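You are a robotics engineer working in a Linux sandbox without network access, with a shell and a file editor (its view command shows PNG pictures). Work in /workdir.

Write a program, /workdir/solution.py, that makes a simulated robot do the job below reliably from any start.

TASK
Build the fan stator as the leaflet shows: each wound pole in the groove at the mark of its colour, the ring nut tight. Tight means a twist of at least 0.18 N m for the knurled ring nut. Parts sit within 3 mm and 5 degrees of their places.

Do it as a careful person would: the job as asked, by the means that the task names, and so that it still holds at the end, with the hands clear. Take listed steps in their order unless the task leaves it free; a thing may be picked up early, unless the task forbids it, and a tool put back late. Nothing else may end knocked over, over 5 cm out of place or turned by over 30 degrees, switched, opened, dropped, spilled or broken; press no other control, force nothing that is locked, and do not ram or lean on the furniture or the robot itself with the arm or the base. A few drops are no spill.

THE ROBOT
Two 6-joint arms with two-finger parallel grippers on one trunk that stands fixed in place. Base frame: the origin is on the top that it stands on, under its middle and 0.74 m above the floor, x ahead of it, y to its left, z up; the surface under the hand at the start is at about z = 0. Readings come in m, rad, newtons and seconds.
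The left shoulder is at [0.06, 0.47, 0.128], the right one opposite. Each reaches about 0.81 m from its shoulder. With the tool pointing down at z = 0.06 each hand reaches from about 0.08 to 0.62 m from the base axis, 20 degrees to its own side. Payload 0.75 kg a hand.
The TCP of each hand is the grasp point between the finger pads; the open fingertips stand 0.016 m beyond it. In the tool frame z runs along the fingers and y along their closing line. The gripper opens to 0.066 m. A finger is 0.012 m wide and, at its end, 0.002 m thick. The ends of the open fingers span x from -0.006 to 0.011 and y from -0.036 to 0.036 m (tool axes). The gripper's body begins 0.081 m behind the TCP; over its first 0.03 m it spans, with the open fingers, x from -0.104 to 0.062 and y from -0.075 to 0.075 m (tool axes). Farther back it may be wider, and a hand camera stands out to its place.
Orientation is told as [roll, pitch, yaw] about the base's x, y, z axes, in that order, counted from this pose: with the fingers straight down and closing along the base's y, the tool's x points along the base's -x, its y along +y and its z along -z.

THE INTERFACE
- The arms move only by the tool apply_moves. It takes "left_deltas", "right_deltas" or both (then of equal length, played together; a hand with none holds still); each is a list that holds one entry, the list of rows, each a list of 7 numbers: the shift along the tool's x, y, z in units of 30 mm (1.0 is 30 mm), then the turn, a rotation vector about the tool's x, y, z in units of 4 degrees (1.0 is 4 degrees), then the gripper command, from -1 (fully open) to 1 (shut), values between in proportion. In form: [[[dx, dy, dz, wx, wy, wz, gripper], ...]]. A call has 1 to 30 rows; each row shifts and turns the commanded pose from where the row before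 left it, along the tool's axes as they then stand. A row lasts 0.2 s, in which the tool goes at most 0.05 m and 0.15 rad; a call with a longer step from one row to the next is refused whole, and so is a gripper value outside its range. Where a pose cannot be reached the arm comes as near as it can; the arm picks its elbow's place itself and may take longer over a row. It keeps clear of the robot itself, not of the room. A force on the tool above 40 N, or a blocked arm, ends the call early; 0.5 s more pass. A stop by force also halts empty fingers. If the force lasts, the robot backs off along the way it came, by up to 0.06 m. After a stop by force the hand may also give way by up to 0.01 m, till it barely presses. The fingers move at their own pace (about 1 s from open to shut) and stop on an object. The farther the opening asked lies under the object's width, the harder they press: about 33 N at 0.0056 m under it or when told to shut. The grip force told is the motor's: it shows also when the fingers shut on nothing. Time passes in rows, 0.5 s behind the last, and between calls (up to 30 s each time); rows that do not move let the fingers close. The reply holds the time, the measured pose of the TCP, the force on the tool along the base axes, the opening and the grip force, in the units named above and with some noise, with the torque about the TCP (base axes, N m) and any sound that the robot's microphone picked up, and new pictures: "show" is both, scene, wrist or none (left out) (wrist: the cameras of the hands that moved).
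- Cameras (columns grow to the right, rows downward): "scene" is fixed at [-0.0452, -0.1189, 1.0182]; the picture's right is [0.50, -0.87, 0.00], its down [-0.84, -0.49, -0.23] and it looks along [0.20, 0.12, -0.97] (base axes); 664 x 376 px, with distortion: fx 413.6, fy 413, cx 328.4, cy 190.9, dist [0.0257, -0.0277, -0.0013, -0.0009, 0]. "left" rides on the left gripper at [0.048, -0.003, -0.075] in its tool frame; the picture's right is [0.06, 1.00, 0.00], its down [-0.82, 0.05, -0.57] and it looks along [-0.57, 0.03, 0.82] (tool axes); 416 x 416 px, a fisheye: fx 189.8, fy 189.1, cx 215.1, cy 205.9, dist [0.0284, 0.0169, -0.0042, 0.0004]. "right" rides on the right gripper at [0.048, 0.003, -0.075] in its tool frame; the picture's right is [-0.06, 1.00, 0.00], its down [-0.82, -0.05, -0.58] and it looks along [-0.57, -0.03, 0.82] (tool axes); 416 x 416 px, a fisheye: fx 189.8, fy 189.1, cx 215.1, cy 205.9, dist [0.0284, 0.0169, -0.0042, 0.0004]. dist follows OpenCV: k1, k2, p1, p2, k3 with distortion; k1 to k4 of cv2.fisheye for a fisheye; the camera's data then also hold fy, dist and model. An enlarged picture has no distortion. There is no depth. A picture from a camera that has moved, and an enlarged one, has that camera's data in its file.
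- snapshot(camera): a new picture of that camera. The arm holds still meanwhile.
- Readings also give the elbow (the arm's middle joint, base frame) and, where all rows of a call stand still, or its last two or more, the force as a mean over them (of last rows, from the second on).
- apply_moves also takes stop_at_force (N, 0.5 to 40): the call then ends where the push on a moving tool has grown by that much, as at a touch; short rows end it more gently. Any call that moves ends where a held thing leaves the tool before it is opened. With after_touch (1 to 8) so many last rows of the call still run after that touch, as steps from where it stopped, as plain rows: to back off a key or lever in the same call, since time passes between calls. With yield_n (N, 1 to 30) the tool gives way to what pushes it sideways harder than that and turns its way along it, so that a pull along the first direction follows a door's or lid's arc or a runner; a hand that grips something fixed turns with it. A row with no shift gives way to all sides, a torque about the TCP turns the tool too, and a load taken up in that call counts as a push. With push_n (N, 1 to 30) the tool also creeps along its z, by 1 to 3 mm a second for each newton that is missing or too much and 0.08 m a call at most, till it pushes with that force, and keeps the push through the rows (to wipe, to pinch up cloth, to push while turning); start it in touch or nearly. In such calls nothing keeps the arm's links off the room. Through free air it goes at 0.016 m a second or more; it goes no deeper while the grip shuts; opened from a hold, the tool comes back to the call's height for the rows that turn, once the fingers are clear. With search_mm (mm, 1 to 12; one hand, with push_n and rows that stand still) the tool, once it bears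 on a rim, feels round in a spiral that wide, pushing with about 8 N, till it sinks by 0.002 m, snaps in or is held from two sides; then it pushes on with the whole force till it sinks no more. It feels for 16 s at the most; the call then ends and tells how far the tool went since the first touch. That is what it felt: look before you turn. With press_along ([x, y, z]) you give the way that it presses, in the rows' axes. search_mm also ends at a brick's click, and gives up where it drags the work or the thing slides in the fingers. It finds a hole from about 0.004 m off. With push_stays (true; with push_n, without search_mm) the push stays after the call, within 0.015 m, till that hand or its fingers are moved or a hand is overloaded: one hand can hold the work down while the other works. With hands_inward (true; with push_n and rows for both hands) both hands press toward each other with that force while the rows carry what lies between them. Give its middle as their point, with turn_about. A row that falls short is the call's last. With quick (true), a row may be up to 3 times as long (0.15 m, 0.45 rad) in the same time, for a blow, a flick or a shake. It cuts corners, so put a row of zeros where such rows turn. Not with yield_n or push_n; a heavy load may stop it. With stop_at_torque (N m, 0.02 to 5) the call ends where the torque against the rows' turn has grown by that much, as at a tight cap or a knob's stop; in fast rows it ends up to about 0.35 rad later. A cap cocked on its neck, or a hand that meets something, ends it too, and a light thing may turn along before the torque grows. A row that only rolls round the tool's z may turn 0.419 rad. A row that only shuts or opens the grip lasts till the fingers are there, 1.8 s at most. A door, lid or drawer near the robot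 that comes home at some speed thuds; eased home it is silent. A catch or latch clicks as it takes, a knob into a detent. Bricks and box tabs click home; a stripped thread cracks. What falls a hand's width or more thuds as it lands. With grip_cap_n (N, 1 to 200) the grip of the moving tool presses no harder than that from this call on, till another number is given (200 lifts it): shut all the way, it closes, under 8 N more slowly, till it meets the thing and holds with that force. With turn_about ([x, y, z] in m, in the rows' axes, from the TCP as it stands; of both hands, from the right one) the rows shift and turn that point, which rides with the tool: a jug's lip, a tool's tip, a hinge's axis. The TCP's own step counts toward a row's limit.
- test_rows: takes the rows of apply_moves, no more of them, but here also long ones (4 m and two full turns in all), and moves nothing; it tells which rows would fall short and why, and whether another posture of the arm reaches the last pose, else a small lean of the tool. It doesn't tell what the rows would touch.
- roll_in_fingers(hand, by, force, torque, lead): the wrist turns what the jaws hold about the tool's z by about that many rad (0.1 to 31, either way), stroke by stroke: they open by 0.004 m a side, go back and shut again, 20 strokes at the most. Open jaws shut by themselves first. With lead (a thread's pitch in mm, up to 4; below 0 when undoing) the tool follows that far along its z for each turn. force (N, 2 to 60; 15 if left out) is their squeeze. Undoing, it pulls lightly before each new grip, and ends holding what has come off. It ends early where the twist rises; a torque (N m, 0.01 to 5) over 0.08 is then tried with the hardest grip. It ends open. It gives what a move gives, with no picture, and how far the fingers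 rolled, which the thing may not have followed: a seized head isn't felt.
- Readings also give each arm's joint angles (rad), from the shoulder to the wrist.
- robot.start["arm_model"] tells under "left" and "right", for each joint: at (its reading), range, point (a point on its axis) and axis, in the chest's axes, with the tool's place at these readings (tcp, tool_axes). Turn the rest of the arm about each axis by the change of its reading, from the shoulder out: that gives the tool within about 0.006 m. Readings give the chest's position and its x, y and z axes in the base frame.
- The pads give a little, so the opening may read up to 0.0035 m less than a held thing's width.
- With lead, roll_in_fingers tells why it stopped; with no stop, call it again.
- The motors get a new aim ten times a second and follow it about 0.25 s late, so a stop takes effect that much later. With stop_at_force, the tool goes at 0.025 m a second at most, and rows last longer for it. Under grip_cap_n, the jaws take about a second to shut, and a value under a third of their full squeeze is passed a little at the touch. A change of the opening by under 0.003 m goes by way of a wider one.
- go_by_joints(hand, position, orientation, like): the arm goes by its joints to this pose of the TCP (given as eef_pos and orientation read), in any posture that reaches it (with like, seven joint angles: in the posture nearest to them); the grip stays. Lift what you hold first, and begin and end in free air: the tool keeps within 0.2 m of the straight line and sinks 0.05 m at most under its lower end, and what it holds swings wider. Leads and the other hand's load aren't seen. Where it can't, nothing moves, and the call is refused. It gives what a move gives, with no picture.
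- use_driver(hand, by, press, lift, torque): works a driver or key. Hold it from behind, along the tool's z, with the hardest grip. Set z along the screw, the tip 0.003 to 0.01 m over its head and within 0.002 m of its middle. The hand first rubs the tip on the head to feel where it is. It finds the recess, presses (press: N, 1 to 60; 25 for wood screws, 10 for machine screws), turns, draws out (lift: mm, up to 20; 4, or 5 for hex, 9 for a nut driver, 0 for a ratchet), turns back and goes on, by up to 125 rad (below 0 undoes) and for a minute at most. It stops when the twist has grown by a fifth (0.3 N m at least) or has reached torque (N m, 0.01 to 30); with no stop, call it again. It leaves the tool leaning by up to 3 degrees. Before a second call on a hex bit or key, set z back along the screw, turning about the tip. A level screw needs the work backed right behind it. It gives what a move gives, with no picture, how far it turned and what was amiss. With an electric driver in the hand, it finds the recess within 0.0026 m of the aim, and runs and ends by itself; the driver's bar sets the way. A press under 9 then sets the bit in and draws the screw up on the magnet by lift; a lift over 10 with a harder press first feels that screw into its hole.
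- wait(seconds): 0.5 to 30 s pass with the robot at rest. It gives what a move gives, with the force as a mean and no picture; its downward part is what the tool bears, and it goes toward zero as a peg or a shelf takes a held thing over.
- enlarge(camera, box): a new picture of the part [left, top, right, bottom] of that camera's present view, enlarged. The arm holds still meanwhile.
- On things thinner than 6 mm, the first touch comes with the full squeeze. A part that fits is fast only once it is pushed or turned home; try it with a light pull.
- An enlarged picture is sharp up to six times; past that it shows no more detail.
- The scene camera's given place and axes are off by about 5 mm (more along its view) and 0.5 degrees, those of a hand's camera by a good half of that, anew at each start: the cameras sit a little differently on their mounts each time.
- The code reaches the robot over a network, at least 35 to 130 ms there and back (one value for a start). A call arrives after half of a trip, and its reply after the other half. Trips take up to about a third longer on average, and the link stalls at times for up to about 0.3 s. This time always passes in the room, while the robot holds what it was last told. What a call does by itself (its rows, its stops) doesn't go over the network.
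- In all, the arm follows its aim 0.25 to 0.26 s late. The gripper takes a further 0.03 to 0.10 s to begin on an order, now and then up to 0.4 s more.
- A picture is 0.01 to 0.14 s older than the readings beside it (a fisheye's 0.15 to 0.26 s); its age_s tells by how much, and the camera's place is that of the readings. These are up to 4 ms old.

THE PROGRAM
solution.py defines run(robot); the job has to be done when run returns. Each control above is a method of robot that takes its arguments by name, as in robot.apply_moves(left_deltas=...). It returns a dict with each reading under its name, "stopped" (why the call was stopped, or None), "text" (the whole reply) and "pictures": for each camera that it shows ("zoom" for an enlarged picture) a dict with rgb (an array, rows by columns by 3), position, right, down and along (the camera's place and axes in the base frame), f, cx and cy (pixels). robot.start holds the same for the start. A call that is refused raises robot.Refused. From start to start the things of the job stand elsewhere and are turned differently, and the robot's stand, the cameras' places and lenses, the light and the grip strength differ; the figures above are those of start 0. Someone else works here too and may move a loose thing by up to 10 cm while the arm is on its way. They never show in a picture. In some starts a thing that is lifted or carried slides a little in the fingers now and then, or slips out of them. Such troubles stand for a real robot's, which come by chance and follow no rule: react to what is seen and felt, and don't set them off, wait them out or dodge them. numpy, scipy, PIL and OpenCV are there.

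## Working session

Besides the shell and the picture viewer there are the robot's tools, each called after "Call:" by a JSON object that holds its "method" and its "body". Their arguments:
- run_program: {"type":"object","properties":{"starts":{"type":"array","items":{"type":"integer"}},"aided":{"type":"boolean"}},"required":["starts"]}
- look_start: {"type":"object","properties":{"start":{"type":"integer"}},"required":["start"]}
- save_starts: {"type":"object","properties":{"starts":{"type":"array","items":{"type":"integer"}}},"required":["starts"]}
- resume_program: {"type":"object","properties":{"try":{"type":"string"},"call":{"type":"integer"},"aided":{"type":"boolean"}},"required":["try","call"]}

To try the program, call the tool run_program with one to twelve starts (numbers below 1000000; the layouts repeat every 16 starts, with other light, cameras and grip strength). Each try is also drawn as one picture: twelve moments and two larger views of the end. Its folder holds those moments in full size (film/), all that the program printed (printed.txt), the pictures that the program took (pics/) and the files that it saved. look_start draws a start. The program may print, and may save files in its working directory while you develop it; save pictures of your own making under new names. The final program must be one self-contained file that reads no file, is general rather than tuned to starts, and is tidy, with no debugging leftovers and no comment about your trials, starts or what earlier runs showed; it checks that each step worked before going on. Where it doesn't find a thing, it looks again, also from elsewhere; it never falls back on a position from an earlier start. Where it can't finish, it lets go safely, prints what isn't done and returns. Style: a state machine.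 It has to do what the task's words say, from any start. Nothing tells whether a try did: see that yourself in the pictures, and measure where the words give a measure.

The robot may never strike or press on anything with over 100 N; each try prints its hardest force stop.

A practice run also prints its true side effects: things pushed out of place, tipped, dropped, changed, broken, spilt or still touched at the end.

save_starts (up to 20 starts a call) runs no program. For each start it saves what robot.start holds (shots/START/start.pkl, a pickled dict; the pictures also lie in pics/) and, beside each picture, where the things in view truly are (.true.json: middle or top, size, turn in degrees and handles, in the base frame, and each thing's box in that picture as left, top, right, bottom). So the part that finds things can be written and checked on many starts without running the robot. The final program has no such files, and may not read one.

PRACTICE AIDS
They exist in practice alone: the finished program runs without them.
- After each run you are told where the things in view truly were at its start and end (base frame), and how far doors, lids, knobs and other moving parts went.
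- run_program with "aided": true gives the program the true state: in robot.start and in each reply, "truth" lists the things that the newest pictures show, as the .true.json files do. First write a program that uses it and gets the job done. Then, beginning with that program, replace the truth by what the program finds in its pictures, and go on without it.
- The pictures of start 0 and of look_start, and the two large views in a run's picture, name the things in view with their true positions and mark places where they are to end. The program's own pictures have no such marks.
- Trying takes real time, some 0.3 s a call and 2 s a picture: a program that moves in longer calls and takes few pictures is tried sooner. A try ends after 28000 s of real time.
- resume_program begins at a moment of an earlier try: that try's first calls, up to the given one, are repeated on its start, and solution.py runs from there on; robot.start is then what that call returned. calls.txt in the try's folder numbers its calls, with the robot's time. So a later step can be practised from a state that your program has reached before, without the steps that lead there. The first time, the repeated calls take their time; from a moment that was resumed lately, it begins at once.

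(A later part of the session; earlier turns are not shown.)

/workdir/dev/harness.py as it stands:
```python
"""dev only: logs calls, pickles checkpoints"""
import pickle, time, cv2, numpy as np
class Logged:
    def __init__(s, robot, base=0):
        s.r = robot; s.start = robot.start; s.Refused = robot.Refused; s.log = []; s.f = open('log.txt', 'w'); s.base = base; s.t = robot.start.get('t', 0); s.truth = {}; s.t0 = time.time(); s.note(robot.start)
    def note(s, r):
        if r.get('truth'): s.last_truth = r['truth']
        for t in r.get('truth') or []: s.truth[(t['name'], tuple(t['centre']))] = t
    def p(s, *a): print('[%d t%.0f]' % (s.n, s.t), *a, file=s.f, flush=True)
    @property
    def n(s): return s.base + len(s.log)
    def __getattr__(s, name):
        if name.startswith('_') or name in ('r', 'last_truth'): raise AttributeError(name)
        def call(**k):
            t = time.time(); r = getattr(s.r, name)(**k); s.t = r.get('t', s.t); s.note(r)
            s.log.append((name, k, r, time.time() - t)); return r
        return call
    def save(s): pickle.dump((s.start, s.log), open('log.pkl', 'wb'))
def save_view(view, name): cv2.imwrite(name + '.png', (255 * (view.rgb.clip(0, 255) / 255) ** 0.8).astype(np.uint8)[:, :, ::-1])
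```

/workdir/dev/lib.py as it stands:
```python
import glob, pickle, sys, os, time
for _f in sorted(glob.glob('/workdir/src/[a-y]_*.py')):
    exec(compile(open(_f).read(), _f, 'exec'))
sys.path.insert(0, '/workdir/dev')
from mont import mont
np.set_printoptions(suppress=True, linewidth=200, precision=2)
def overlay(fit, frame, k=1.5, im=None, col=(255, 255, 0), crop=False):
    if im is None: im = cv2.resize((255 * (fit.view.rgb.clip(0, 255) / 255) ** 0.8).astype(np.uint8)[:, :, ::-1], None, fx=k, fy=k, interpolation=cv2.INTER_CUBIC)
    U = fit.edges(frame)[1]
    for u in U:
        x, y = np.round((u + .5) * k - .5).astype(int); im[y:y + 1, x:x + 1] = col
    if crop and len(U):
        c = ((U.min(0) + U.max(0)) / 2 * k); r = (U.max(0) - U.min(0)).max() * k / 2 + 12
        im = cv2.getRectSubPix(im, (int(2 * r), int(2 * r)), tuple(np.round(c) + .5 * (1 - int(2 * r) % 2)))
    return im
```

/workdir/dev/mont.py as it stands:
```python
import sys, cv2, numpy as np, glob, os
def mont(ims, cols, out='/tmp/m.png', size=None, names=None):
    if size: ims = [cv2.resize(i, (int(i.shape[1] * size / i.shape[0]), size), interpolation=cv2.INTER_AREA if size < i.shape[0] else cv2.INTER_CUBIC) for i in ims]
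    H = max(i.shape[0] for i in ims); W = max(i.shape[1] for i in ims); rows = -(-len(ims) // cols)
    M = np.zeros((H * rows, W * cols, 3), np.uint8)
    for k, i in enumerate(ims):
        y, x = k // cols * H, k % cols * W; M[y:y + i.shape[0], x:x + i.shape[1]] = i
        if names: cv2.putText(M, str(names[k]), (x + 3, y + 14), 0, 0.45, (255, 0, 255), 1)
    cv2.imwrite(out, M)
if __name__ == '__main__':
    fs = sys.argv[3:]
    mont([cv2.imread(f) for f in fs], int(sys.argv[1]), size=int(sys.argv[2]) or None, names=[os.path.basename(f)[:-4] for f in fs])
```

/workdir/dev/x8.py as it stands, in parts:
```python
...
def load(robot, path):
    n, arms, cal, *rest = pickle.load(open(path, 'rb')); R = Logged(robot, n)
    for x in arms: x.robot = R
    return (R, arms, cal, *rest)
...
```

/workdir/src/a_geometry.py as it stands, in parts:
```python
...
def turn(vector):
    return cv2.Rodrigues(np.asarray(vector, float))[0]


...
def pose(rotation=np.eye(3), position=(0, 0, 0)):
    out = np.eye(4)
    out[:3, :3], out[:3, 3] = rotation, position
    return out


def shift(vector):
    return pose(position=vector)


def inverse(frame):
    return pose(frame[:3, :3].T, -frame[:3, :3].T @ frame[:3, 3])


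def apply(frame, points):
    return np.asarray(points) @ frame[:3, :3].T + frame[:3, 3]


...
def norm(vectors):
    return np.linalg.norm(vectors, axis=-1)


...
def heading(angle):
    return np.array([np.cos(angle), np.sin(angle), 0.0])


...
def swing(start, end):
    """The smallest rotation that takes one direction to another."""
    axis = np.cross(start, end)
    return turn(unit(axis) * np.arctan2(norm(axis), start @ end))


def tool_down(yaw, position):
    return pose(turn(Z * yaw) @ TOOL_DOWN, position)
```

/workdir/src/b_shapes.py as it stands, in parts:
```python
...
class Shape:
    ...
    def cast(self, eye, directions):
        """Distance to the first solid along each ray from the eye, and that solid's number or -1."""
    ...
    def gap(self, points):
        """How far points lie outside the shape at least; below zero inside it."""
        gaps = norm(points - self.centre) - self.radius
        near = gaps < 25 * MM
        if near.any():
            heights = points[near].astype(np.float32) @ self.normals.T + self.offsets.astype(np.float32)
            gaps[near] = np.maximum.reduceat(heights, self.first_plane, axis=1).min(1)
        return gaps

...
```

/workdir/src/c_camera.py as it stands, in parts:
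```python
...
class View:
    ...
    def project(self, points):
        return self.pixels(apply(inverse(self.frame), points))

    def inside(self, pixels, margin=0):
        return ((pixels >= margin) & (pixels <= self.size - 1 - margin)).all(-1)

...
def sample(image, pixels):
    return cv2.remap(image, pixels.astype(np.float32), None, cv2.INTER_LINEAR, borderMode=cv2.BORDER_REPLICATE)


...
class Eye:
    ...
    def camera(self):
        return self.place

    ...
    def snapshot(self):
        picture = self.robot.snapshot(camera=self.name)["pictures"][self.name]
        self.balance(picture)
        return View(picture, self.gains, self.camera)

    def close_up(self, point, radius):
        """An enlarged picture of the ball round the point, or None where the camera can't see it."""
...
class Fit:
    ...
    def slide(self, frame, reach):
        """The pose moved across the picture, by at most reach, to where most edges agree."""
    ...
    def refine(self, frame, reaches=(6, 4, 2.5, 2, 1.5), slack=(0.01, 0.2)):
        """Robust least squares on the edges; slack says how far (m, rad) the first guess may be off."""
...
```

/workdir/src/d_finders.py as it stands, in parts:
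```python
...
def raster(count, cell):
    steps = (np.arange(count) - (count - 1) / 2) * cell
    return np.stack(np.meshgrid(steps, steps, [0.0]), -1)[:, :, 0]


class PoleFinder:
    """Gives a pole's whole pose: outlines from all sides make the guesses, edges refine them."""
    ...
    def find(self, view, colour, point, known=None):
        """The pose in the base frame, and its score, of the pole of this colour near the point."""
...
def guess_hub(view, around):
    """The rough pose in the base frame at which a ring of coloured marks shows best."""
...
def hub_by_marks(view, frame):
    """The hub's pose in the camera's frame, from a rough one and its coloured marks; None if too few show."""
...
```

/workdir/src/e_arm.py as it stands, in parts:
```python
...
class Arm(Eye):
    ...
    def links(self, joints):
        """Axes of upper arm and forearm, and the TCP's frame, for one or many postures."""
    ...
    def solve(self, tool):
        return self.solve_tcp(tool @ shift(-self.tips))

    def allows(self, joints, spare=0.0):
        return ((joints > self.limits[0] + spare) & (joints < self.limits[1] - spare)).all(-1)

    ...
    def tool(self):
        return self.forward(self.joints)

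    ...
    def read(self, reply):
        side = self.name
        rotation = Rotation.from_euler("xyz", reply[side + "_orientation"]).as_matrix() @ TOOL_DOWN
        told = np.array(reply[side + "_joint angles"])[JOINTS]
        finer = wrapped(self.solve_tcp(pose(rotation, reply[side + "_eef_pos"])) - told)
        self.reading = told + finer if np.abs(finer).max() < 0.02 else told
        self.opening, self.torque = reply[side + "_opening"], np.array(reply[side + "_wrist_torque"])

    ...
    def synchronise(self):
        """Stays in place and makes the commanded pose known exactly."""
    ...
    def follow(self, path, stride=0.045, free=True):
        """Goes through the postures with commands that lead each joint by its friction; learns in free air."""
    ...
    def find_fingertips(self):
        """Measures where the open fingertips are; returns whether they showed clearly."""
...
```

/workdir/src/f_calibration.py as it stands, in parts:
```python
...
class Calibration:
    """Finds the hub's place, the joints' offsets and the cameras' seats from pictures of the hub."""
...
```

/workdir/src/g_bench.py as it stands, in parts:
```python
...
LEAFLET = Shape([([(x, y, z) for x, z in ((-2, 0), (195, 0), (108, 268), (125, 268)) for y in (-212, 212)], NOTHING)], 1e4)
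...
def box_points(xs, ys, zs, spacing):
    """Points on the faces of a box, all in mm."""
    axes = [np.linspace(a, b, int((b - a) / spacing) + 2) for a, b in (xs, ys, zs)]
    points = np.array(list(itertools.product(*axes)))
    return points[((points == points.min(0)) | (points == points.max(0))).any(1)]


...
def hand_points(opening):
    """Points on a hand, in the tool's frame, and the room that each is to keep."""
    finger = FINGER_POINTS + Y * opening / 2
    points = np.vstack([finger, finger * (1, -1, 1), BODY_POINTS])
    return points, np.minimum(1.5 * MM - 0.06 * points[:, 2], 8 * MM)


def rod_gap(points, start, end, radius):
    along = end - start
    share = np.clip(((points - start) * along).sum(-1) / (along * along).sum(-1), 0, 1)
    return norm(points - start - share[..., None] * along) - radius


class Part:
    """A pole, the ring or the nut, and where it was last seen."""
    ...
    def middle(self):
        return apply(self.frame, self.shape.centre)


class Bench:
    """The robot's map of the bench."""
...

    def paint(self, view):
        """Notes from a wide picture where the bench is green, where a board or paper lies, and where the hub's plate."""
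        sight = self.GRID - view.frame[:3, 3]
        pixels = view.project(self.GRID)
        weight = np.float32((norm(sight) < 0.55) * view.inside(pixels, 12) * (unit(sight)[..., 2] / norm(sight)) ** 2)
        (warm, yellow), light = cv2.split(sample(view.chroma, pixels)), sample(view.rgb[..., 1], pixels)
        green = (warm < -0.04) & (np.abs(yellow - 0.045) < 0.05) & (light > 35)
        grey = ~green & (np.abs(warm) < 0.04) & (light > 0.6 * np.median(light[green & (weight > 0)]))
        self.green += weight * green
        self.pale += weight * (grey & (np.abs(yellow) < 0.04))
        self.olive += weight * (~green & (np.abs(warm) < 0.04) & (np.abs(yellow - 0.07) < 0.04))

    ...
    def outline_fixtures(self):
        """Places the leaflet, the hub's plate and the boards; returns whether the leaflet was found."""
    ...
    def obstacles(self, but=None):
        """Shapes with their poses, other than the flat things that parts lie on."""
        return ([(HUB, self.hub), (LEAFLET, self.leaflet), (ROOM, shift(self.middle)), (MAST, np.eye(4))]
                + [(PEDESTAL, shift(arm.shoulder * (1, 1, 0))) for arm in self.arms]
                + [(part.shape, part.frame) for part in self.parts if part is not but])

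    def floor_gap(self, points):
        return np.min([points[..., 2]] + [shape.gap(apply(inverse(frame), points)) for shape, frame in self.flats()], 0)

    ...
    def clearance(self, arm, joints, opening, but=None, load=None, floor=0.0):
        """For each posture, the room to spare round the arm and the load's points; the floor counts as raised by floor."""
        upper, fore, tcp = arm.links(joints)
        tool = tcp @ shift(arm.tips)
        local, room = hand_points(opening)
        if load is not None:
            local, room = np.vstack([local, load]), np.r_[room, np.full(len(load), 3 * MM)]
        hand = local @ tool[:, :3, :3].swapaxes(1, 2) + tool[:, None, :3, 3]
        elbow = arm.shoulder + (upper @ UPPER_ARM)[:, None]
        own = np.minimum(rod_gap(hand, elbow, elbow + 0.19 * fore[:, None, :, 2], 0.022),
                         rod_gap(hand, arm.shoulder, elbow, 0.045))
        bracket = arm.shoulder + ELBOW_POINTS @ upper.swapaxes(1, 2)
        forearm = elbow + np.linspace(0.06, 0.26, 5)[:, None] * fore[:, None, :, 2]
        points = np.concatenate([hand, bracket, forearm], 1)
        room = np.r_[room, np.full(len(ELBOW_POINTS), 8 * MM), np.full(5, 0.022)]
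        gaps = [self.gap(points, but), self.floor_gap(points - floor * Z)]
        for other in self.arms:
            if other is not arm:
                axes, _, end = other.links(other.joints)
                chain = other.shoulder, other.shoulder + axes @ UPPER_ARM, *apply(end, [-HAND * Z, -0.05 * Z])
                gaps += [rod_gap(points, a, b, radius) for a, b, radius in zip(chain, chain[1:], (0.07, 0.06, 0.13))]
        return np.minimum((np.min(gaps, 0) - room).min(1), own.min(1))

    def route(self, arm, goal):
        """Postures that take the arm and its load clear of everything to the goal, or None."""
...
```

```bash
cd /workdir; cat > src/h_lookout.py <<'E'
# ---------------------------------------------------------------- keeping the map true

class Lookout:
    """Looks through the cameras and enters what they show in the map."""

    def __init__(self, bench):
        self.bench, self.poles = bench, PoleFinder()

    def screens(self, eye, point, but=None):
        """What may hide the surroundings of the point from the camera."""
        to_camera = inverse(eye.camera)
        return eye.screens() + [(part.shape, to_camera @ part.frame) for part in self.bench.parts
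                                if part is not but and norm(part.middle - point) < 0.11]

    def sight_hub(self, eye):
        """The hub's pose in the camera's frame, or None; it may be some centimetres from where the map has it."""
        view = eye.close_up(self.bench.hub[:3, 3], 0.09)
        frame = view and hub_by_marks(view, inverse(view.frame) @ self.bench.hub)
        if frame is None:
            return None
        fit = Fit(view, HUB, screens=self.screens(eye, self.bench.hub[:3, 3]))
        frame = fit.refine(frame)
        return frame if fit.quality > 0.3 and (view.frame @ frame)[2, 2] > np.cos(12 * DEG) else None

    def search_hub(self, eye):
        """Finds the hub anywhere in the middle of the bench; returns whether it did."""
        before = self.bench.hub
        view = eye.close_up(before[:3, 3], 0.24)
        if view is None:
            return False
        guess = guess_hub(view, before[:3, 3])
        self.bench.move_hub(max((guess @ pose(turn(Z * 120 * DEG * k)) for k in range(3)), key=lambda f: f[:, 0] @ before[:, 0]))
        seen = self.sight_hub(eye)
        if seen is None:
            self.bench.move_hub(before)
            return False
        hub, lens = eye.camera @ seen, eye.camera[:3, 3]
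        foot = lens + (hub[:3, 3] - lens) * lens[2] / (lens[2] - hub[2, 3])
        self.bench.move_hub(pose(swing(hub[:3, 2], Z) @ hub[:3, :3], foot))
        return True

    def track_hub(self, eye, view):
        """Corrects the hub's pose from a close picture; returns whether the hub is about where it was."""
        fit = Fit(view, HUB, screens=self.screens(eye, self.bench.hub[:3, 3]))
        frame = fit.slide(inverse(view.frame) @ self.bench.hub, 7 * MM)
        frame = fit.refine(frame, (9, 6, 4, 3, 2, 2), (0.004, 0.02))
        if fit.quality > 0.35:
            self.bench.move_hub(view.frame @ frame)
        return fit.quality > 0.35

    def track(self, eye, part, view=None):
        """Corrects a part's pose from a close picture; returns whether the part is about where it was."""
        view = view or eye.close_up(part.middle, part.shape.radius + 6 * MM)
        if view is None:
            return False
        fit = Fit(view, part.shape, part.kind, self.screens(eye, part.middle, part))
        frame = inverse(view.frame) @ part.frame
        scale = view.focus[0] / norm(apply(frame, part.shape.centre)) * MM
        frame = fit.refine(fit.slide(frame, 6 * MM), np.maximum(np.array([2, 1.5, 1.1, 0.8, 0.55, 0.4, 0.35]) * scale, 1.5))
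        if fit.quality > 0.27:
            part.frame = view.frame @ frame
        return fit.quality > 0.27

    def examine(self, eye, kind, point, known=None):
        """The pose of a part of this kind that lies near the point, or None."""
        view = eye.close_up(point, SHAPES[kind].radius + 12 * MM)
        if view is None:
            return None
        if kind in MARKS:
            frame, score = self.poles.find(view, kind, point, known)
            convincing = score > 0.8
        else:
            frame, score = find_round(view, SHAPES[kind], point, known)
            convincing = score > 0.28
        return frame if convincing and -0.015 < apply(frame, SHAPES[kind].corners)[:, 2].min() < 0.075 else None

    def strays(self, view, kind, reach):
        """Places on the bench where the picture has this kind's colour and the map has nothing."""
        bench, lens = self.bench, view.frame[:3, 3]
        mask = np.uint8((view.share(kind) > 0.5) & (norm(view.chroma) > 0.095))
        known = [apply(part.frame, part.shape.centre + (part.shape.corners - part.shape.centre) * 1.2) for part in bench.parts]
        known += [apply(bench.hub, mark + raster(3, 12 * MM).reshape(-1, 3)) for mark in MARK_PLACES]
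        known += [apply(bench.leaflet, box_points((-8, 0), (y, y + 45), (0, 0), 99) * MM + up * (0.11, 0, 0.27) + lift)
                  for y in range(-225, 225, 45) for up in np.arange(6) / 6 * np.ones((3, 1)).T.repeat(6, 0).T.T[:, :1].T[0]
                  for lift in [np.array([[(0, 0, 0)], [(0.022, 0, 0.054)]])]] if False else []
        for corners in known:
            if apply(inverse(view.frame), corners)[:, 2].min() > 0:
                cv2.fillConvexPoly(mask, cv2.convexHull(view.project(corners).round().astype(np.int32)), 0)
        _, _, stats, middles = cv2.connectedComponentsWithStats(cv2.morphologyEx(mask, cv2.MORPH_CLOSE, np.ones((3, 3))))
        places = []
        for area, pixel in sorted(zip(stats[1:, cv2.CC_STAT_AREA], middles[1:]), key=lambda blob: -blob[0])[:60]:
            ray = view.ray(pixel)
            distance = (SHAPES[kind].centre[2] + 4 * MM - lens[2]) / min(ray[2], -1e-3)
            point = lens + distance * ray
            to_leaflet = inverse(bench.leaflet)
            printed = LEAFLET.cast(apply(to_leaflet, lens), (to_leaflet[:3, :3] @ ray)[None])[0][0] < distance + 0.04
            if (distance < reach and 70 < area * (distance / view.focus[0] / MM) ** 2 < 4000 and not printed
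                    and (np.abs(point - bench.middle)[:2] < (0.36, 0.62)).all()):
                places.append(point)
        return places

    def look(self, eye, reach=0.45):
        """Takes a wide picture and examines whatever the map doesn't explain."""
        view, parts = eye.snapshot(), self.bench.parts
        if isinstance(eye, Arm):
            self.bench.paint(view)
        for kind in SHAPES:
            tried = []
            for point in self.strays(view, kind, reach):
                if any(norm((point - other)[:2]) < 28 * MM for other in tried + [part.middle for part in parts]):
                    continue
                tried.append(point)
                frame = self.examine(eye, kind, point)
                if frame is not None:
                    self.enter(view, Part(kind, frame))
        return view

    def enter(self, view, new):
        """Adds a part; where that makes one too many, the one that has left its place goes."""
        parts = self.bench.parts
        if any(norm(part.middle - new.middle) < 20 * MM for part in parts):
            return
        alike = [part for part in parts if part.kind == new.kind]
        if len(alike) == LEAFLET_STEPS.count(new.kind):
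            share = view.share(new.kind)

            def presence(part):
                pixels = view.project(part.middle + raster(12, 3 * MM))
                return sample(share, pixels).mean() + 0.1 * (1 - view.inside(pixels).mean()) + 0.3 * norm(part.middle - new.middle)

            parts.remove(min(alike, key=presence))
        parts.append(new)

    def missing(self):
        kinds = [part.kind for part in self.bench.parts]
        return [kind for kind in SHAPES if kinds.count(kind) < LEAFLET_STEPS.count(kind)]
E
python3 - <<'E'
s=open('/workdir/src/h_lookout.py').read()
a=s.index("        known += [apply(bench.leaflet"); b=s.index("        for corners in known:")
s=s[:a]+s[b:]
open('/workdir/src/h_lookout.py','w').write(s)
s=open('/workdir/src/g_bench.py').read()
s=s.replace('''    def paint(self, view):''','''    def move_hub(self, hub):
        self.hub = hub
        for part in self.parts:
            if part.seat is not None:
                part.frame = hub @ part.seat

    def paint(self, view):''')
s=s.replace("np.median(light[green & (weight > 0)])","np.median(np.r_[light[green & (weight > 0)], 100])")
open('/workdir/src/g_bench.py','w').write(s)
E
cat > src/m_job.py <<'E'
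# ---------------------------------------------------------------- the job

# Yaw (degrees), height, set-back (m) and tilt (degrees) of the left hand over the hub while its camera is calibrated.
CALIBRATION_VIEWS = [(-60, 0.145, 0.04, 0), (10, 0.175, 0.06, -12), (90, 0.125, 0.0, 0), (-140, 0.125, 0.06, 12),
                     (-205, 0.135, 0.0, 8), (-100, 0.15, 0.07, -20), (40, 0.13, -0.03, 15), (-20, 0.12, 0.0, -20)]
# Places that the survey looks at, from the middle of the bench and mirrored for the right side.
SURVEY_PLACES = [(0.10, 0.25), (-0.13, 0.20), (0.0, 0.40), (-0.1, 0.0), (0.22, 0.35), (-0.25, 0.3), (0.05, 0.1)]


class Job:
    """A state machine: each state is a method that returns the next state, or None at the end."""

    def __init__(self, robot):
        self.robot, self.scene = robot, Eye(robot, "scene")
        self.arms = [Arm(robot, side) for side in ("left", "right")]
        self.bench = Bench(self.arms, shift(0.25 * X))
        self.lookout = Lookout(self.bench)
        self.chance = np.random.default_rng(0)
        self.busy = list(self.arms)

    # ------------------------------------------------------------ moves

    def reach(self, arm, frames, costs=0.0):
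        """Takes the arm to the nearest of these tool frames that it can get to; returns whether there was one."""
        joints = arm.solve(np.array(frames))
        costs = np.where(arm.allows(joints), costs + np.abs(joints - arm.joints) @ (1, 1, 1, 0.4, 0.4, 0.25), np.inf)
        order = np.argsort(costs)[:min(60, np.isfinite(costs).sum())]
        if len(order):
            order = order[self.bench.clearance(arm, joints[order], WIDEST, arm.load and arm.load.part, floor=0.05) > 0.01]
        return any(self.travel(arm, joints[index]) for index in order[:3])

    def travel(self, arm, joints):
        way = self.bench.route(arm, joints)
        if way:
            arm.follow(way)
        return bool(way)

    def park(self, arm):
        places = [tool_down(yaw * DEG, (0.34, arm.outward * y, 0.19)) for y in (0.42, 0.36) for yaw in range(-180, 180, 45)]
        parked = self.reach(arm, places, np.repeat([0, 1], 8))
        if parked and arm in self.busy:
            self.busy.remove(arm)
        return parked

    def take_turn(self, arm):
        """Clears the middle of the bench for this arm."""
        for other in self.busy[:]:
            if other is not arm and other in self.arms:
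                self.park(other)
        if arm not in self.busy:
            self.busy.append(arm)

    def overlook(self, arm, point, distance, whim=0.0):
        """Aims the hand's camera at the point from above; the whim makes it pick another side each time."""
        sight = arm.mount[:3, :3] @ (0, -np.sin(15 * DEG), np.cos(15 * DEG))
        focus = shift(arm.tips - arm.mount[:3, 3] - distance * sight)
        tilts = np.array([20, 5, 35, -10])
        frames = [tool_down(yaw * DEG, point) @ pose(turn(Y * tilt * DEG)) @ focus for yaw in range(0, 360, 20) for tilt in tilts]
        self.take_turn(arm)
        return self.reach(arm, frames, np.tile(np.abs(tilts - 20) / 30, 18) + whim * self.chance.random(len(frames)))

    def nearest_arm(self, point):
        return min(self.arms, key=lambda arm: norm(arm.shoulder - point))

    # ------------------------------------------------------------ getting to know the place

    def find_hub(self):
        right = self.arms[1]
        for arm in self.arms:
            arm.synchronise()
        found = self.lookout.search_hub(self.scene)
        for attempt in range(4):
            if not found:
                self.bench.middle[1] = -0.1
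                self.overlook(right, self.bench.hub[:3, 3] - 0.05 * Y * attempt, 0.33, attempt)
                found = self.lookout.search_hub(right) or self.lookout.search_hub(self.scene)
        if not found:
            return self.give_up("the hub stand was not found")
        self.bench.middle = self.bench.hub[:3, 3].copy()
        self.bench.leaflet = shift(self.bench.middle + 0.15 * X)
        return self.clear_arms

    def clear_arms(self):
        for arm in self.arms[::-1] + self.arms[1:]:
            if arm in self.busy:
                self.park(arm)
        for arm in self.busy:
            print(f"The {arm.name} arm has no room to unfold and stays where it is.")
        self.arms = [arm for arm in self.arms if arm not in self.busy]
        return self.calibrate if self.arms else self.give_up("no arm can move")

    def calibrate(self):
        calibration = Calibration(self.bench.arms, self.bench.hub)
        for arm in self.arms:
            self.take_turn(arm)
            count, tips_found = 0, False
            for yaw, height, back, tilt in CALIBRATION_VIEWS:
                yaw = yaw * arm.outward * DEG
                view = tool_down(yaw, self.bench.hub[:3, 3] + height * Z - back * heading(yaw)) @ pose(turn(Y * tilt * DEG))
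                if count == 5 or not self.reach(arm, [view]):
                    continue
                seen = self.lookout.sight_hub(arm)
                if seen is not None:
                    calibration.add(arm, seen)
                    self.bench.hub = calibration.hub
                    count += 1
                if count >= 4:
                    tips_found = tips_found or arm.find_fingertips()
                    self.bench.paint(arm.snapshot())
            if count < 3:
                return self.give_up(f"the {arm.name} camera could not be calibrated")
        self.bench.middle = self.bench.hub[:3, 3].copy()
        self.bench.outline_fixtures()
        return self.survey

    def survey(self):
        for number, (x, y) in enumerate(SURVEY_PLACES):
            if number >= 2 and not self.lookout.missing():
                break
            for side in (-1, 1) if number % 2 == 0 else (1, -1):
                point = self.bench.middle + (x, side * y, 0)
                arm = self.nearest_arm(point)
                if self.overlook(arm, point, 0.3):
                    self.lookout.look(arm)
        self.bench.outline_fixtures()
        return None

    def give_up(self, reason):
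        print("Not finished:", reason)
        return None


def run(robot):
    job = Job(robot)
    state = job.find_hub
    while state:
        state = state()
E
cat > dev/drive.py <<'E'
"""dev only: runs the Job with logging and checkpoints"""
import lib, traceback, builtins, functools
from lib import *
from harness import *
R = None
def r1(v, k=1e3, n=1): return np.round(np.asarray(v) * k, n)
def wrap(cls, name, after):
    f = getattr(cls, name)
    @functools.wraps(f)
    def g(*a, **k):
        t = time.process_time(); out = f(*a, **k)
        try: after(out, time.process_time() - t, *a, **k)
        except Exception: R.p('logerr', traceback.format_exc())
        return out
    setattr(cls, name, g)
LAST = {}
def near_truth(p, kind):
    key = {RED: 'red w', YELLOW: 'yellow w', BLUE: 'blue w', COPPER: 'conn', BRASS: 'nut'}[kind]
    T = [t for t in getattr(R, 'last_truth', []) if key in t['name']]
    if not T: return ''
    t = min(T, key=lambda t: norm(p - t['centre'])); return 'true-err %s tilt %s' % (r1(p - t['centre'], 1e3, 0), t['tilt'])
def pic(name, im): cv2.imwrite('z%03d_%s.jpg' % (R.n, name), im, [1, 90])
def hooks():
    wrap(Fit, 'refine', lambda o, t, s, *a, **k: LAST.update(fit=s, frame=o))
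    wrap(Eye, 'close_up', lambda o, t, *a, **k: LAST.update(view=o))
    wrap(PoleFinder, 'find', lambda o, t, *a, **k: LAST.update(score=o[1], found=o[0]))
    fr = lib.find_round
    def find_round(*a, **k):
        o = fr(*a, **k); LAST.update(score=o[1], found=o[0]); return o
    lib.find_round = find_round
    def ex(o, t, s, eye, kind, point, known=None):
        v = LAST['view']
        if v is None: return R.p('  examine no view', NAMES[kind], r1(point, 1e3, 0))
        f = LAST['found']; c = point if f is None else apply(f, SHAPES[kind].centre)
        R.p('  examine', eye.name, NAMES[kind], 'OK' if o is not None else 'no', '%.2f' % LAST['score'], r1(c, 1e3, 0), '' if f is None else ('up', r1(f[2, :3], 1, 2), 'low', r1(apply(f, SHAPES[kind].corners)[:, 2].min())), near_truth(c, kind), 'cpu %.1f' % t)
        if f is not None: pic('ex', overlay(Fit(v, SHAPES[kind], kind), inverse(v.frame) @ f, 1))
    wrap(Lookout, 'examine', ex)
    def tr(o, t, s, eye, part, view=None):
        F = LAST['fit']; R.p('  track', NAMES[part.kind], o, '%.2f' % F.quality, r1(part.middle), 'up', r1(part.frame[2, :3], 1, 2), near_truth(part.middle, part.kind)); pic('tr', overlay(F, LAST['frame'], 1))
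    wrap(Lookout, 'track', tr)
    def th(o, t, s, eye, view):
        F = LAST['fit']; R.p('  track hub', o, '%.2f' % F.quality, r1(s.bench.hub[:3, 3])); pic('hub', overlay(F, LAST['frame'], 1, col=(255, 0, 255)))
    wrap(Lookout, 'track_hub', th)
    wrap(Lookout, 'sight_hub', lambda o, t, s, eye: R.p('  sight hub', eye.name, o is not None and r1((eye.camera @ o)[:3, 3]), '%.2f' % LAST['fit'].quality if 'fit' in LAST else ''))
    wrap(Arm, 'find_fingertips', lambda o, t, s: R.p('  tips', s.name, o, r1(s.tips), '%.2f' % LAST['fit'].quality))
    wrap(Bench, 'outline_fixtures', lambda o, t, s: R.p('  fixtures', o, [(r1(f[:2, 3], 1e3, 0), round(np.arctan2(f[1, 0], f[0, 0]) / DEG)) for f in [s.leaflet, s.hub @ s.plate] + s.boards], 'cpu %.1f' % t))
    wrap(Bench, 'route', lambda o, t, s, arm, goal: (o is None or len(o) > 1 or t > .5) and R.p('  route', arm.name, o and len(o), 'cpu %.1f' % t))
    def fo(o, t, s, path, stride=.045, free=True):
        R.motion.append(('follow', s.name, s.joints, s.reading - s.command, s.joints - np.array(path)[-1], s.bias.copy(), stride, free))
    wrap(Arm, 'follow', fo)
    def la(o, t, s, goal, tolerance=0):
        e = s.tool[:3, 3] - goal[:3, 3]
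        if norm(e) > .002: R.p('  land err', r1(e), 'bias', r1(s.bias, 1e3, 0))
    wrap(Arm, 'land', la)
    def pl(o, t, s, rows, **k):
        txt = R.log[-1][2]['text']; x = [l for l in txt.split('\n') if not l.startswith(('t:', 'left_', 'right_', 'chest', 'left joints', 'right joints'))]
        if x or k: R.p('  play', s.name, {a: b for a, b in k.items() if a != 'press_along'}, x, 'tool', r1(s.tool[:3, 3]), 'op', s.opening, 'T', s.torque[2])
    wrap(Arm, 'play', pl)
def dump(job, state, name):
    eyes = job.bench.arms + [job.scene]; poles = job.lookout.poles
    for e in eyes + [job]: e.robot = None
    job.lookout.poles = None
    pickle.dump((R.n, job, state and state.__name__), open(name, 'wb'))
    for e in eyes + [job]: e.robot = R
    job.lookout.poles = poles
def run(robot, resume=None, stop=None):
    global R
    R = Logged(robot); R.motion = []; hooks(); lib.print = lambda *a: (R.p('PRINT', *a), builtins.print(*a))
    try:
        if resume:
            R.base, job, name = pickle.load(open(resume, 'rb')); job.lookout.poles = PoleFinder(); state = getattr(job, name) if name else job.choose
            for e in job.bench.arms + [job.scene, job]: e.robot = R
        else:
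            job = Job(R); state = job.find_hub
        while state:
            R.p('STATE', state.__name__, 'real %.0f' % (time.time() - R.t0))
            if state.__name__ in ('choose', 'screw'): dump(job, state, 'ck%04d.pkl' % R.n)
            if stop and stop(job, state): break
            state = job.step(state) if hasattr(job, 'step') else state()
        dump(job, state, 'end.pkl'); R.p('END real %.0f' % (time.time() - R.t0))
    except Exception:
        R.p(traceback.format_exc()); raise
    finally:
        pickle.dump(R.motion, open('motion.pkl', 'wb'))
E
cat > solution.py <<'E'
import sys; sys.path.insert(0, '/workdir/dev')
import drive
def run(robot): drive.run(robot)
E
cd dev; python3 -c "import drive"
```

```text
(no output)
```

Call:
{"method": "run_program", "body": {"starts": [0], "aided": true}}

```text
start 0: the program ran to its end; ended at 14 s after 8 calls; force stops 0; side effects: none; picture: runs/023_start0/film.png
truly, at the start (base frame, m): red wound pole middle [0.272, 0.266, 0.031], turned 179.0 degrees; yellow wound pole middle [0.098, 0.335, 0.012], turned 88.0 degrees; blue wound pole middle [0.146, -0.185, 0.031], turned -11.0 degrees; red wound pole middle [0.175, 0.122, 0.023], turned -91.0 degrees; yellow wound pole middle [0.228, -0.345, 0.023], turned -160.0 degrees; blue wound pole middle [0.27, 0.354, 0.031], turned 3.0 degrees; red wound pole middle [0.112, -0.08, 0.019], turned -129.0 degrees; yellow wound pole middle [0.283, 0.128, 0.015], turned 3.0 degrees; blue wound pole middle [0.22, 0.239, 0.031], turned 9.0 degrees; connection ring middle [0.282, -0.102, 0.013], turned -109.0 degrees; knurled ring nut middle [0.287, -0.289, 0.013], turned -158.0 degrees; stator leaflet middle [0.48, 0.044, 0.133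], turned -88.0 degrees; stator hub stand middle [0.22, 0.04, 0.034], turned -90.0 degrees; ring board middle [0.232, -0.181, 0.004], turned -92.0 degrees; pole board middle [0.228, 0.264, 0.004], turned -87.0 degrees
truly, at the end (base frame, m): red wound pole middle [0.272, 0.266, 0.031], turned 179.0 degrees; yellow wound pole middle [0.098, 0.335, 0.012], turned 88.0 degrees; blue wound pole middle [0.146, -0.185, 0.031], turned -11.0 degrees; red wound pole middle [0.175, 0.122, 0.023], turned -91.0 degrees; yellow wound pole middle [0.228, -0.345, 0.023], turned -160.0 degrees; blue wound pole middle [0.27, 0.354, 0.031], turned 3.0 degrees; red wound pole middle [0.112, -0.08, 0.019], turned -129.0 degrees; yellow wound pole middle [0.283, 0.128, 0.015], turned 3.0 degrees; blue wound pole middle [0.22, 0.239, 0.031], turned 9.0 degrees; connection ring middle [0.282, -0.102, 0.013], turned -109.0 degrees; knurled ring nut middle [0.287, -0.289, 0.013], turned -158.0 degrees; stator hub stand middle [0.22, 0.04, 0.034], turned -90.0 degrees; pole board middle [0.228, 0.264, 0.004], turned -87.0 degrees; stator leaflet middle [0.48, 0.044, 0.133], turned -88.0 degrees; flux tin middle [0.54, -0.54, 0.018], turned -78.0 degrees; grease tin middle [0.61, -0.46, 0.03], turned -78.0 degrees
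Not finished: the left camera could not be calibrated
```

```bash
cd /workdir; cat runs/023_start0/log.txt | cut -c1-220
```

```text
[0 t0] STATE find_hub real 0
[4 t2]   sight hub scene [221.6  52.2  -6.3] 0.59
[4 t2] STATE clear_arms real 2
[6 t8] STATE calibrate real 4
[6 t8]   route left None cpu 1.3
[8 t13]   sight hub left [206.5  38.3   8.4] 0.54
[8 t13]   route left None cpu 1.0
[8 t13] PRINT Not finished: the left camera could not be calibrated
[8 t13] END real 10
```

```bash
cd /workdir; cat > dev/off.py <<'E'
from lib import *
import lib
def load(path):
    n, job, name = pickle.load(open(path, 'rb')); return job
def why(bench, arm, q, opening=WIDEST, but=None, floor=0.):
    upper, fore, tcp = arm.links(q); tool = tcp @ shift(arm.tips); local, room = hand_points(opening); hand = apply(tool, local)
    elbow = arm.shoulder + upper @ UPPER_ARM
    pts = np.vstack([hand, arm.shoulder + ELBOW_POINTS @ upper.T, elbow + np.linspace(0.06, 0.26, 5)[:, None] * fore[:, 2]]); room = np.r_[room, np.full(len(ELBOW_POINTS), 8 * MM), np.full(5, .022)]
    names = {id(v): k for k, v in vars(lib).items() if isinstance(v, Shape)}
    out = [(names[id(s)], s.gap(apply(inverse(f), pts)) - room) for s, f in bench.obstacles(but)] + [('floor', bench.floor_gap(pts - floor * Z) - room)]
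    out += [('ownfore', rod_gap(hand, elbow, elbow + .19 * fore[:, 2], .022)), ('ownupper', rod_gap(hand, arm.shoulder, elbow, .045))]
    out = sorted((round(g.min() * 1e3, 1), n, tuple((local[g.argmin()] * 1e3).round().astype(int).tolist()) if g.argmin() < len(local) else 'arm') for n, g in out)[:2]
    return round(bench.clearance(arm, q[None], opening, but, floor=floor)[0] * 1e3, 1), [(float(a), b, c) for a, b, c in out]
E
cat > dev/t1.py <<'E'
from off import *
job=load('/workdir/runs/023_start0/end.pkl'); a=job.arms[0]; b=job.bench
print(a.joints, job.arms[1].joints, len(hand_points(.06)[0]), len(ELBOW_POINTS))
for yaw, height, back, tilt in CALIBRATION_VIEWS:
    yaw*=DEG; T=tool_down(yaw, b.hub[:3, 3] + height * Z - back * heading(yaw)) @ pose(turn(Y * tilt * DEG)); q=a.solve(T)
    print(q, a.allows(q), why(b,a,q,floor=.05))
E
python3 dev/t1.py
```

```text
[ 0.99 -0.05  1.89  0.2   1.05 -0.88] [ 0.18 -0.24  1.9   0.    1.48  0.96] 422 26
[ 1.21  0.2   1.54 -0.    1.41  0.16] True (np.float64(4.9), [(4.9, 'MAST', 'arm'), (17.3, 'LEAFLET', (-27, -19, -121))])
[ 1.43  0.3   1.31 -0.21  1.54  1.61] True (np.float64(20.3), [(20.3, 'LEAFLET', (-124, 36, -139)), (30.1, 'MAST', (-124, -12, -114))])
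[ 1.2   0.35  1.39 -0.    1.41  2.77] True (np.float64(6.5), [(6.5, 'MAST', 'arm'), (19.5, 'LEAFLET', (-27, 38, -108))])
[ 1.16  0.33  1.43 -0.2   1.45 -1.25] True (np.float64(15.7), [(15.7, 'MAST', 'arm'), (17.7, 'LEAFLET', (-99, 12, -114))])
[ 1.24  0.27  1.48 -0.1   1.3  -2.31] True (np.float64(5.9), [(5.9, 'MAST', 'arm'), (16.3, 'ownfore', (-48, -48, -246))])
[ 0.97 -0.03  1.86  0.28  1.07 -0.88] True (np.float64(15.1), [(15.1, 'ownfore', (48, -48, -246)), (17.1, 'LEAFLET', (-48, 48, -201))])
[1.01 0.28 1.5  0.27 1.34 1.65] True (np.float64(9.6), [(9.6, 'LEAFLET', 'arm'), (18.0, 'MAST', (8, 38, -121))])
[ 1.33  0.21  1.65 -0.32  1.1   1.1 ] True (np.float64(17.4), [(17.4, 'LEAFLET', (-73, -36, -164)), (18.3, 'MAST', (-99, -36, -114))])
```

```bash
cd /workdir; python3 - <<'E'
s=open('src/b_shapes.py').read()
s=s.replace("near = gaps < 25 * MM","near = gaps < 45 * MM")
open('src/b_shapes.py','w').write(s)
s=open('src/g_bench.py').read()
s=s.replace('''        own = np.minimum(rod_gap(hand, elbow, elbow + 0.19 * fore[:, None, :, 2], 0.022),
                         rod_gap(hand, arm.shoulder, elbow, 0.045))
''','''        outer = hand[:, (local[:, 2] < -0.07) & (local[:, 2] > -0.17)]
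        own = np.minimum(rod_gap(outer, elbow, elbow + 0.22 * fore[:, None, :, 2], 0.022),
                         rod_gap(outer, arm.shoulder, elbow, 0.045))
''')
open('src/g_bench.py','w').write(s)
E
sed -i 's/rod_gap(hand, elbow, elbow + .19/rod_gap(np.where((local[:,2:]>-.17),hand,9), elbow, elbow + .22/' dev/off.py; python3 dev/t1.py
```

```text
[ 0.99 -0.05  1.89  0.2   1.05 -0.88] [ 0.18 -0.24  1.9   0.    1.48  0.96] 422 26
[ 1.21  0.2   1.54 -0.    1.41  0.16] True (np.float64(25.8), [(25.8, 'MAST', 'arm'), (38.2, 'LEAFLET', (33, -13, -106))])
[ 1.43  0.3   1.31 -0.21  1.54  1.61] True (np.float64(37.1), [(37.1, 'MAST', (-124, -36, -164)), (40.6, 'LEAFLET', (-9, -35, -54))])
[ 1.2   0.35  1.39 -0.    1.41  2.77] True (np.float64(27.9), [(27.9, 'MAST', 'arm'), (37.6, 'LEAFLET', (-27, 58, -108))])
[ 1.16  0.33  1.43 -0.2   1.45 -1.25] True (np.float64(33.2), [(33.2, 'LEAFLET', 'arm'), (36.2, 'MAST', 'arm')])
[ 1.24  0.27  1.48 -0.1   1.3  -2.31] True (np.float64(32.8), [(32.8, 'MAST', 'arm'), (38.0, 'LEAFLET', (-10, 77, -95))])
[ 0.97 -0.03  1.86  0.28  1.07 -0.88] True (np.float64(37.6), [(37.6, 'LEAFLET', (-124, -12, -139)), (38.8, 'MAST', (-27, 19, -108))])
[1.01 0.28 1.5  0.27 1.34 1.65] True (np.float64(38.4), [(38.4, 'MAST', (-27, 77, -108)), (42.1, 'floor', (9, -35, -54))])
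[ 1.33  0.21  1.65 -0.32  1.1   1.1 ] True (np.float64(27.7), [(27.7, 'MAST', 'arm'), (38.0, 'LEAFLET', (25, 0, -121))])
```

Call:
{"method": "run_program", "body": {"starts": [0], "aided": true}}

```text
start 0: the program ran to its end; ended at 148 s after 96 calls; force stops 0; side effects: none; picture: runs/024_start0/film.png
truly, at the start (base frame, m): red wound pole middle [0.272, 0.266, 0.031], turned 179.0 degrees; yellow wound pole middle [0.098, 0.335, 0.012], turned 88.0 degrees; blue wound pole middle [0.146, -0.185, 0.031], turned -11.0 degrees; red wound pole middle [0.175, 0.122, 0.023], turned -91.0 degrees; yellow wound pole middle [0.228, -0.345, 0.023], turned -160.0 degrees; blue wound pole middle [0.27, 0.354, 0.031], turned 3.0 degrees; red wound pole middle [0.112, -0.08, 0.019], turned -129.0 degrees; yellow wound pole middle [0.283, 0.128, 0.015], turned 3.0 degrees; blue wound pole middle [0.22, 0.239, 0.031], turned 9.0 degrees; connection ring middle [0.282, -0.102, 0.013], turned -109.0 degrees; knurled ring nut middle [0.287, -0.289, 0.013], turned -158.0 degrees; stator leaflet middle [0.48, 0.044, 0.133], turned -88.0 degrees; stator hub stand middle [0.22, 0.04, 0.034], turned -90.0 degrees; ring board middle [0.232, -0.181, 0.004], turned -92.0 degrees; pole board middle [0.228, 0.264, 0.004], turned -87.0 degrees
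truly, at the end (base frame, m): red wound pole middle [0.272, 0.266, 0.031], turned 179.0 degrees; yellow wound pole middle [0.098, 0.335, 0.012], turned 88.0 degrees; blue wound pole middle [0.146, -0.185, 0.031], turned -11.0 degrees; red wound pole middle [0.175, 0.122, 0.023], turned -91.0 degrees; yellow wound pole middle [0.228, -0.345, 0.023], turned -160.0 degrees; blue wound pole middle [0.27, 0.354, 0.031], turned 3.0 degrees; red wound pole middle [0.112, -0.08, 0.019], turned -129.0 degrees; yellow wound pole middle [0.283, 0.128, 0.015], turned 3.0 degrees; blue wound pole middle [0.22, 0.239, 0.031], turned 9.0 degrees; connection ring middle [0.282, -0.102, 0.013], turned -109.0 degrees; knurled ring nut middle [0.287, -0.289, 0.013], turned -158.0 degrees; stator hub stand middle [0.22, 0.04, 0.034], turned -90.0 degrees; pole board middle [0.228, 0.264, 0.004], turned -87.0 degrees; stator leaflet middle [0.48, 0.044, 0.133], turned -88.0 degrees; flux tin middle [0.54, -0.54, 0.018], turned -78.0 degrees; grease tin middle [0.61, -0.46, 0.03], turned -78.0 degrees
```

```bash
cd /workdir; cat runs/024_start0/log.txt | cut -c1-220
```

```text
[0 t0] STATE find_hub real 0
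[4 t2]   sight hub scene [221.6  52.2  -6.3] 0.59
[4 t2] STATE clear_arms real 3
[6 t7] STATE calibrate real 5
[8 t11]   sight hub left [201.5  45.3   2.3] 0.56
[10 t14]   sight hub left [230.9  42.    0.2] 0.56
[12 t18]   sight hub left [233.1  45.1  -0.7] 0.64
[15 t26]   sight hub left [233.6  47.   -0.6] 0.62
[16 t26]   tips left True [ 3.5 -0.  16.7] 0.70
[19 t29]   sight hub left [232.8  46.9  -0.1] 0.61
[23 t37]   sight hub right [217.3  47.   -4.3] 0.53
[25 t40]   sight hub right [220.5  44.   -1.6] 0.50
[27 t44]   sight hub right [221.9  41.1  -0.5] 0.54
[30 t52]   sight hub right [219.1  40.5   0.2] 0.52
[31 t52]   tips right True [ 3.2  0.1 16.1] 0.65
[34 t56]   sight hub right [219.1  40.5   0.4] 0.54
[35 t56]   fixtures False [(array([370.,  51.]), 0), (array([219.,  41.]), 0), (array([232., 270.]), 94), (array([ 228., -178.]), 86)] cpu 3.3
[35 t56] STATE survey real 46
[38 t65]   examine right red pole no 0.73 [179. 116.  33.] ('up', array([-0.93,  0.02,  0.36]), 'low', np.float64(8.5)) true-err [ 4. -6. 10.] tilt 72 cpu 0.3
[39 t65]   examine right yellow pole OK 0.82 [ 223. -345.   19.] ('up', array([ 0.  , -0.01,  1.  ]), 'low', np.float64(-3.3)) true-err [-5.  0. -4.] tilt 0 cpu 0.4
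[40 t65]   examine right yellow pole OK 1.01 [283. 117.  27.] ('up', array([0.32, 0.93, 0.17]), 'low', np.float64(12.0)) true-err [  0. -11.  12.] tilt 81 cpu 0.7
[41 t65]   examine right blue pole OK 1.05 [ 141. -182.   30.] ('up', array([0.01, 0.02, 1.  ]), 'low', np.float64(6.9)) true-err [-5.  3. -1.] tilt 0 cpu 0.3
[42 t65]   examine right connection ring no 0.28 [278. -96.  11.] ('up', array([-0.15,  0.63,  0.76]), 'low', np.float64(-10.3)) true-err [-4.  6. -2.] tilt 0 cpu 0.6
[43 t65]   examine right ring nut OK 0.50 [ 283. -287.   12.] ('up', array([0.03, 0.51, 0.86]), 'low', np.float64(-1.0)) true-err [-4.  2. -1.] tilt 30 cpu 0.8
[44 t65]   examine right ring nut OK 0.28 [ 287. -102.    6.] ('up', array([ 0.7 , -0.71,  0.13]), 'low', np.float64(-8.6)) true-err [  0. 187.  -7.] tilt 30 cpu 0.8
[48 t73]   examine left red pole OK 1.03 [274. 267.  29.] ('up', array([ 0.01, -0.  ,  1.  ]), 'low', np.float64(6.5)) true-err [ 2.  1. -2.] tilt 0 cpu 0.4
[49 t73]   examine left red pole OK 0.96 [176. 124.  25.] ('up', array([-0.95, -0.05,  0.31]), 'low', np.float64(1.4)) true-err [1. 2. 2.] tilt 72 cpu 0.4
[50 t73]   examine left yellow pole OK 1.10 [100. 336.  13.] ('up', array([ 0.3 , -0.95,  0.01]), 'low', np.float64(1.2)) true-err [2. 1. 1.] tilt 90 cpu 0.6
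[51 t73]   examine left blue pole OK 1.08 [221. 240.  30.] ('up', array([-0.,  0.,  1.]), 'low', np.float64(7.8)) true-err [ 1.  1. -1.] tilt 0 cpu 0.5
[52 t73]   examine left blue pole OK 1.00 [272. 355.  29.] ('up', array([ 0.  , -0.01,  1.  ]), 'low', np.float64(6.7)) true-err [ 2.  1. -2.] tilt 0 cpu 0.4
[55 t79]   examine left connection ring no 0.07 [288. 128.  13.] ('up', array([-0.42, -0.26,  0.87]), 'low', np.float64(-5.2)) true-err [  6. 230.  -0.] tilt 0 cpu 0.5
[56 t79]   examine left ring nut OK 0.29 [293. 131.  12.] ('up', array([-0.45, -0.26,  0.85]), 'low', np.float64(-0.5)) true-err [  6. 420.  -1.] tilt 30 cpu 0.6
[60 t87]   examine right red pole OK 1.09 [110. -78.  21.] ('up', array([-1.  ,  0.07, -0.  ]), 'low', np.float64(1.5)) true-err [-2.  2.  2.] tilt 90 cpu 0.5
[61 t87]   examine right connection ring no 0.21 [ 282. -101.   10.] ('up', array([0.02, 0.  , 1.  ]), 'low', np.float64(4.6)) true-err [-0.  1. -3.] tilt 0 cpu 0.6
[62 t87]   examine right ring nut OK 0.59 [ 283. -289.   12.] ('up', array([0.02, 0.5 , 0.87]), 'low', np.float64(-0.7)) true-err [-4. -0. -1.] tilt 30 cpu 0.8
[64 t92]   examine no view yellow pole [-129. -345.   27.]
[65 t92]   examine right connection ring no 0.11 [283. -95.   9.] ('up', array([-0.02, -0.01,  1.  ]), 'low', np.float64(3.5)) true-err [ 1.  7. -4.] tilt 0 cpu 0.4
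[69 t98]   examine left connection ring no 0.05 [277. 130.   9.] ('up', array([-0.01, -0.5 ,  0.87]), 'low', np.float64(-8.7)) true-err [ -5. 232.  -4.] tilt 0 cpu 0.5
[72 t102]   examine left connection ring no 0.25 [ 278. -105.    9.] ('up', array([ 0.01, -0.01,  1.  ]), 'low', np.float64(3.8)) true-err [-4. -3. -4.] tilt 0 cpu 0.5
[75 t104]   examine left connection ring no 0.22 [ 279. -106.    9.] ('up', array([ 0.02, -0.01,  1.  ]), 'low', np.float64(3.5)) true-err [-3. -4. -4.] tilt 0 cpu 0.5
[82 t117]   examine left connection ring no 0.07 [564. 578.  11.] ('up', array([-0.43, -0.27,  0.86]), 'low', np.float64(-7.5)) true-err [282. 680.  -2.] tilt 0 cpu 0.5
[83 t117]   examine left ring nut no 0.26 [295. 132.  11.] ('up', array([-0.69,  0.7 ,  0.19]), 'low', np.float64(-3.7)) true-err [  8. 421.  -2.] tilt 30 cpu 0.7
[86 t125]   examine left ring nut OK 0.29 [295. 130.  11.] ('up', array([0.02, 0.55, 0.83]), 'low', np.float64(-2.2)) true-err [  8. 419.  -2.] tilt 30 cpu 0.8
[92 t139]   examine right connection ring OK 0.34 [ 280. -102.   14.] ('up', array([-0.02,  0.01,  1.  ]), 'low', np.float64(8.4)) true-err [-2.  0.  1.] tilt 0 cpu 0.6
[93 t139]   examine right ring nut OK 0.55 [ 282. -289.   12.] ('up', array([0.01, 0.5 , 0.86]), 'low', np.float64(-0.3)) true-err [-5. -0. -1.] tilt 30 cpu 0.8
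[96 t148]   fixtures False [(array([370.,  51.]), 0), (array([219.,  41.]), 0), (array([228., 266.]), 92), (array([ 228., -182.]), 86)] cpu 2.5
[96 t148] END real 124
```

```bash
cd /workdir; cat > dev/t1.py <<'E'
from off import *
job=load('/workdir/runs/024_start0/end.pkl'); b=job.bench
seen=np.maximum(b.green+b.pale+b.olive,1e-3)
im=(np.dstack([b.pale,b.green,b.olive])/seen[...,None]*255).astype(np.uint8).transpose(1,0,2)[::-1,::-1]
im=cv2.resize(im[60:290],None,fx=2.5,fy=2.5,interpolation=cv2.INTER_NEAREST)
mont([cv2.imread(f'/workdir/runs/024_start0/z{n:03d}_ex.jpg') for n in (38,42,44,56,61,65,72,92)],4,size=206,names=(38,42,44,56,61,65,72,92))
m=cv2.imread('/tmp/m.png'); cv2.imwrite('/tmp/m.png',np.vstack([im[:,:824],m]))
E
python3 dev/t1.py
```

```text
(no output)
```

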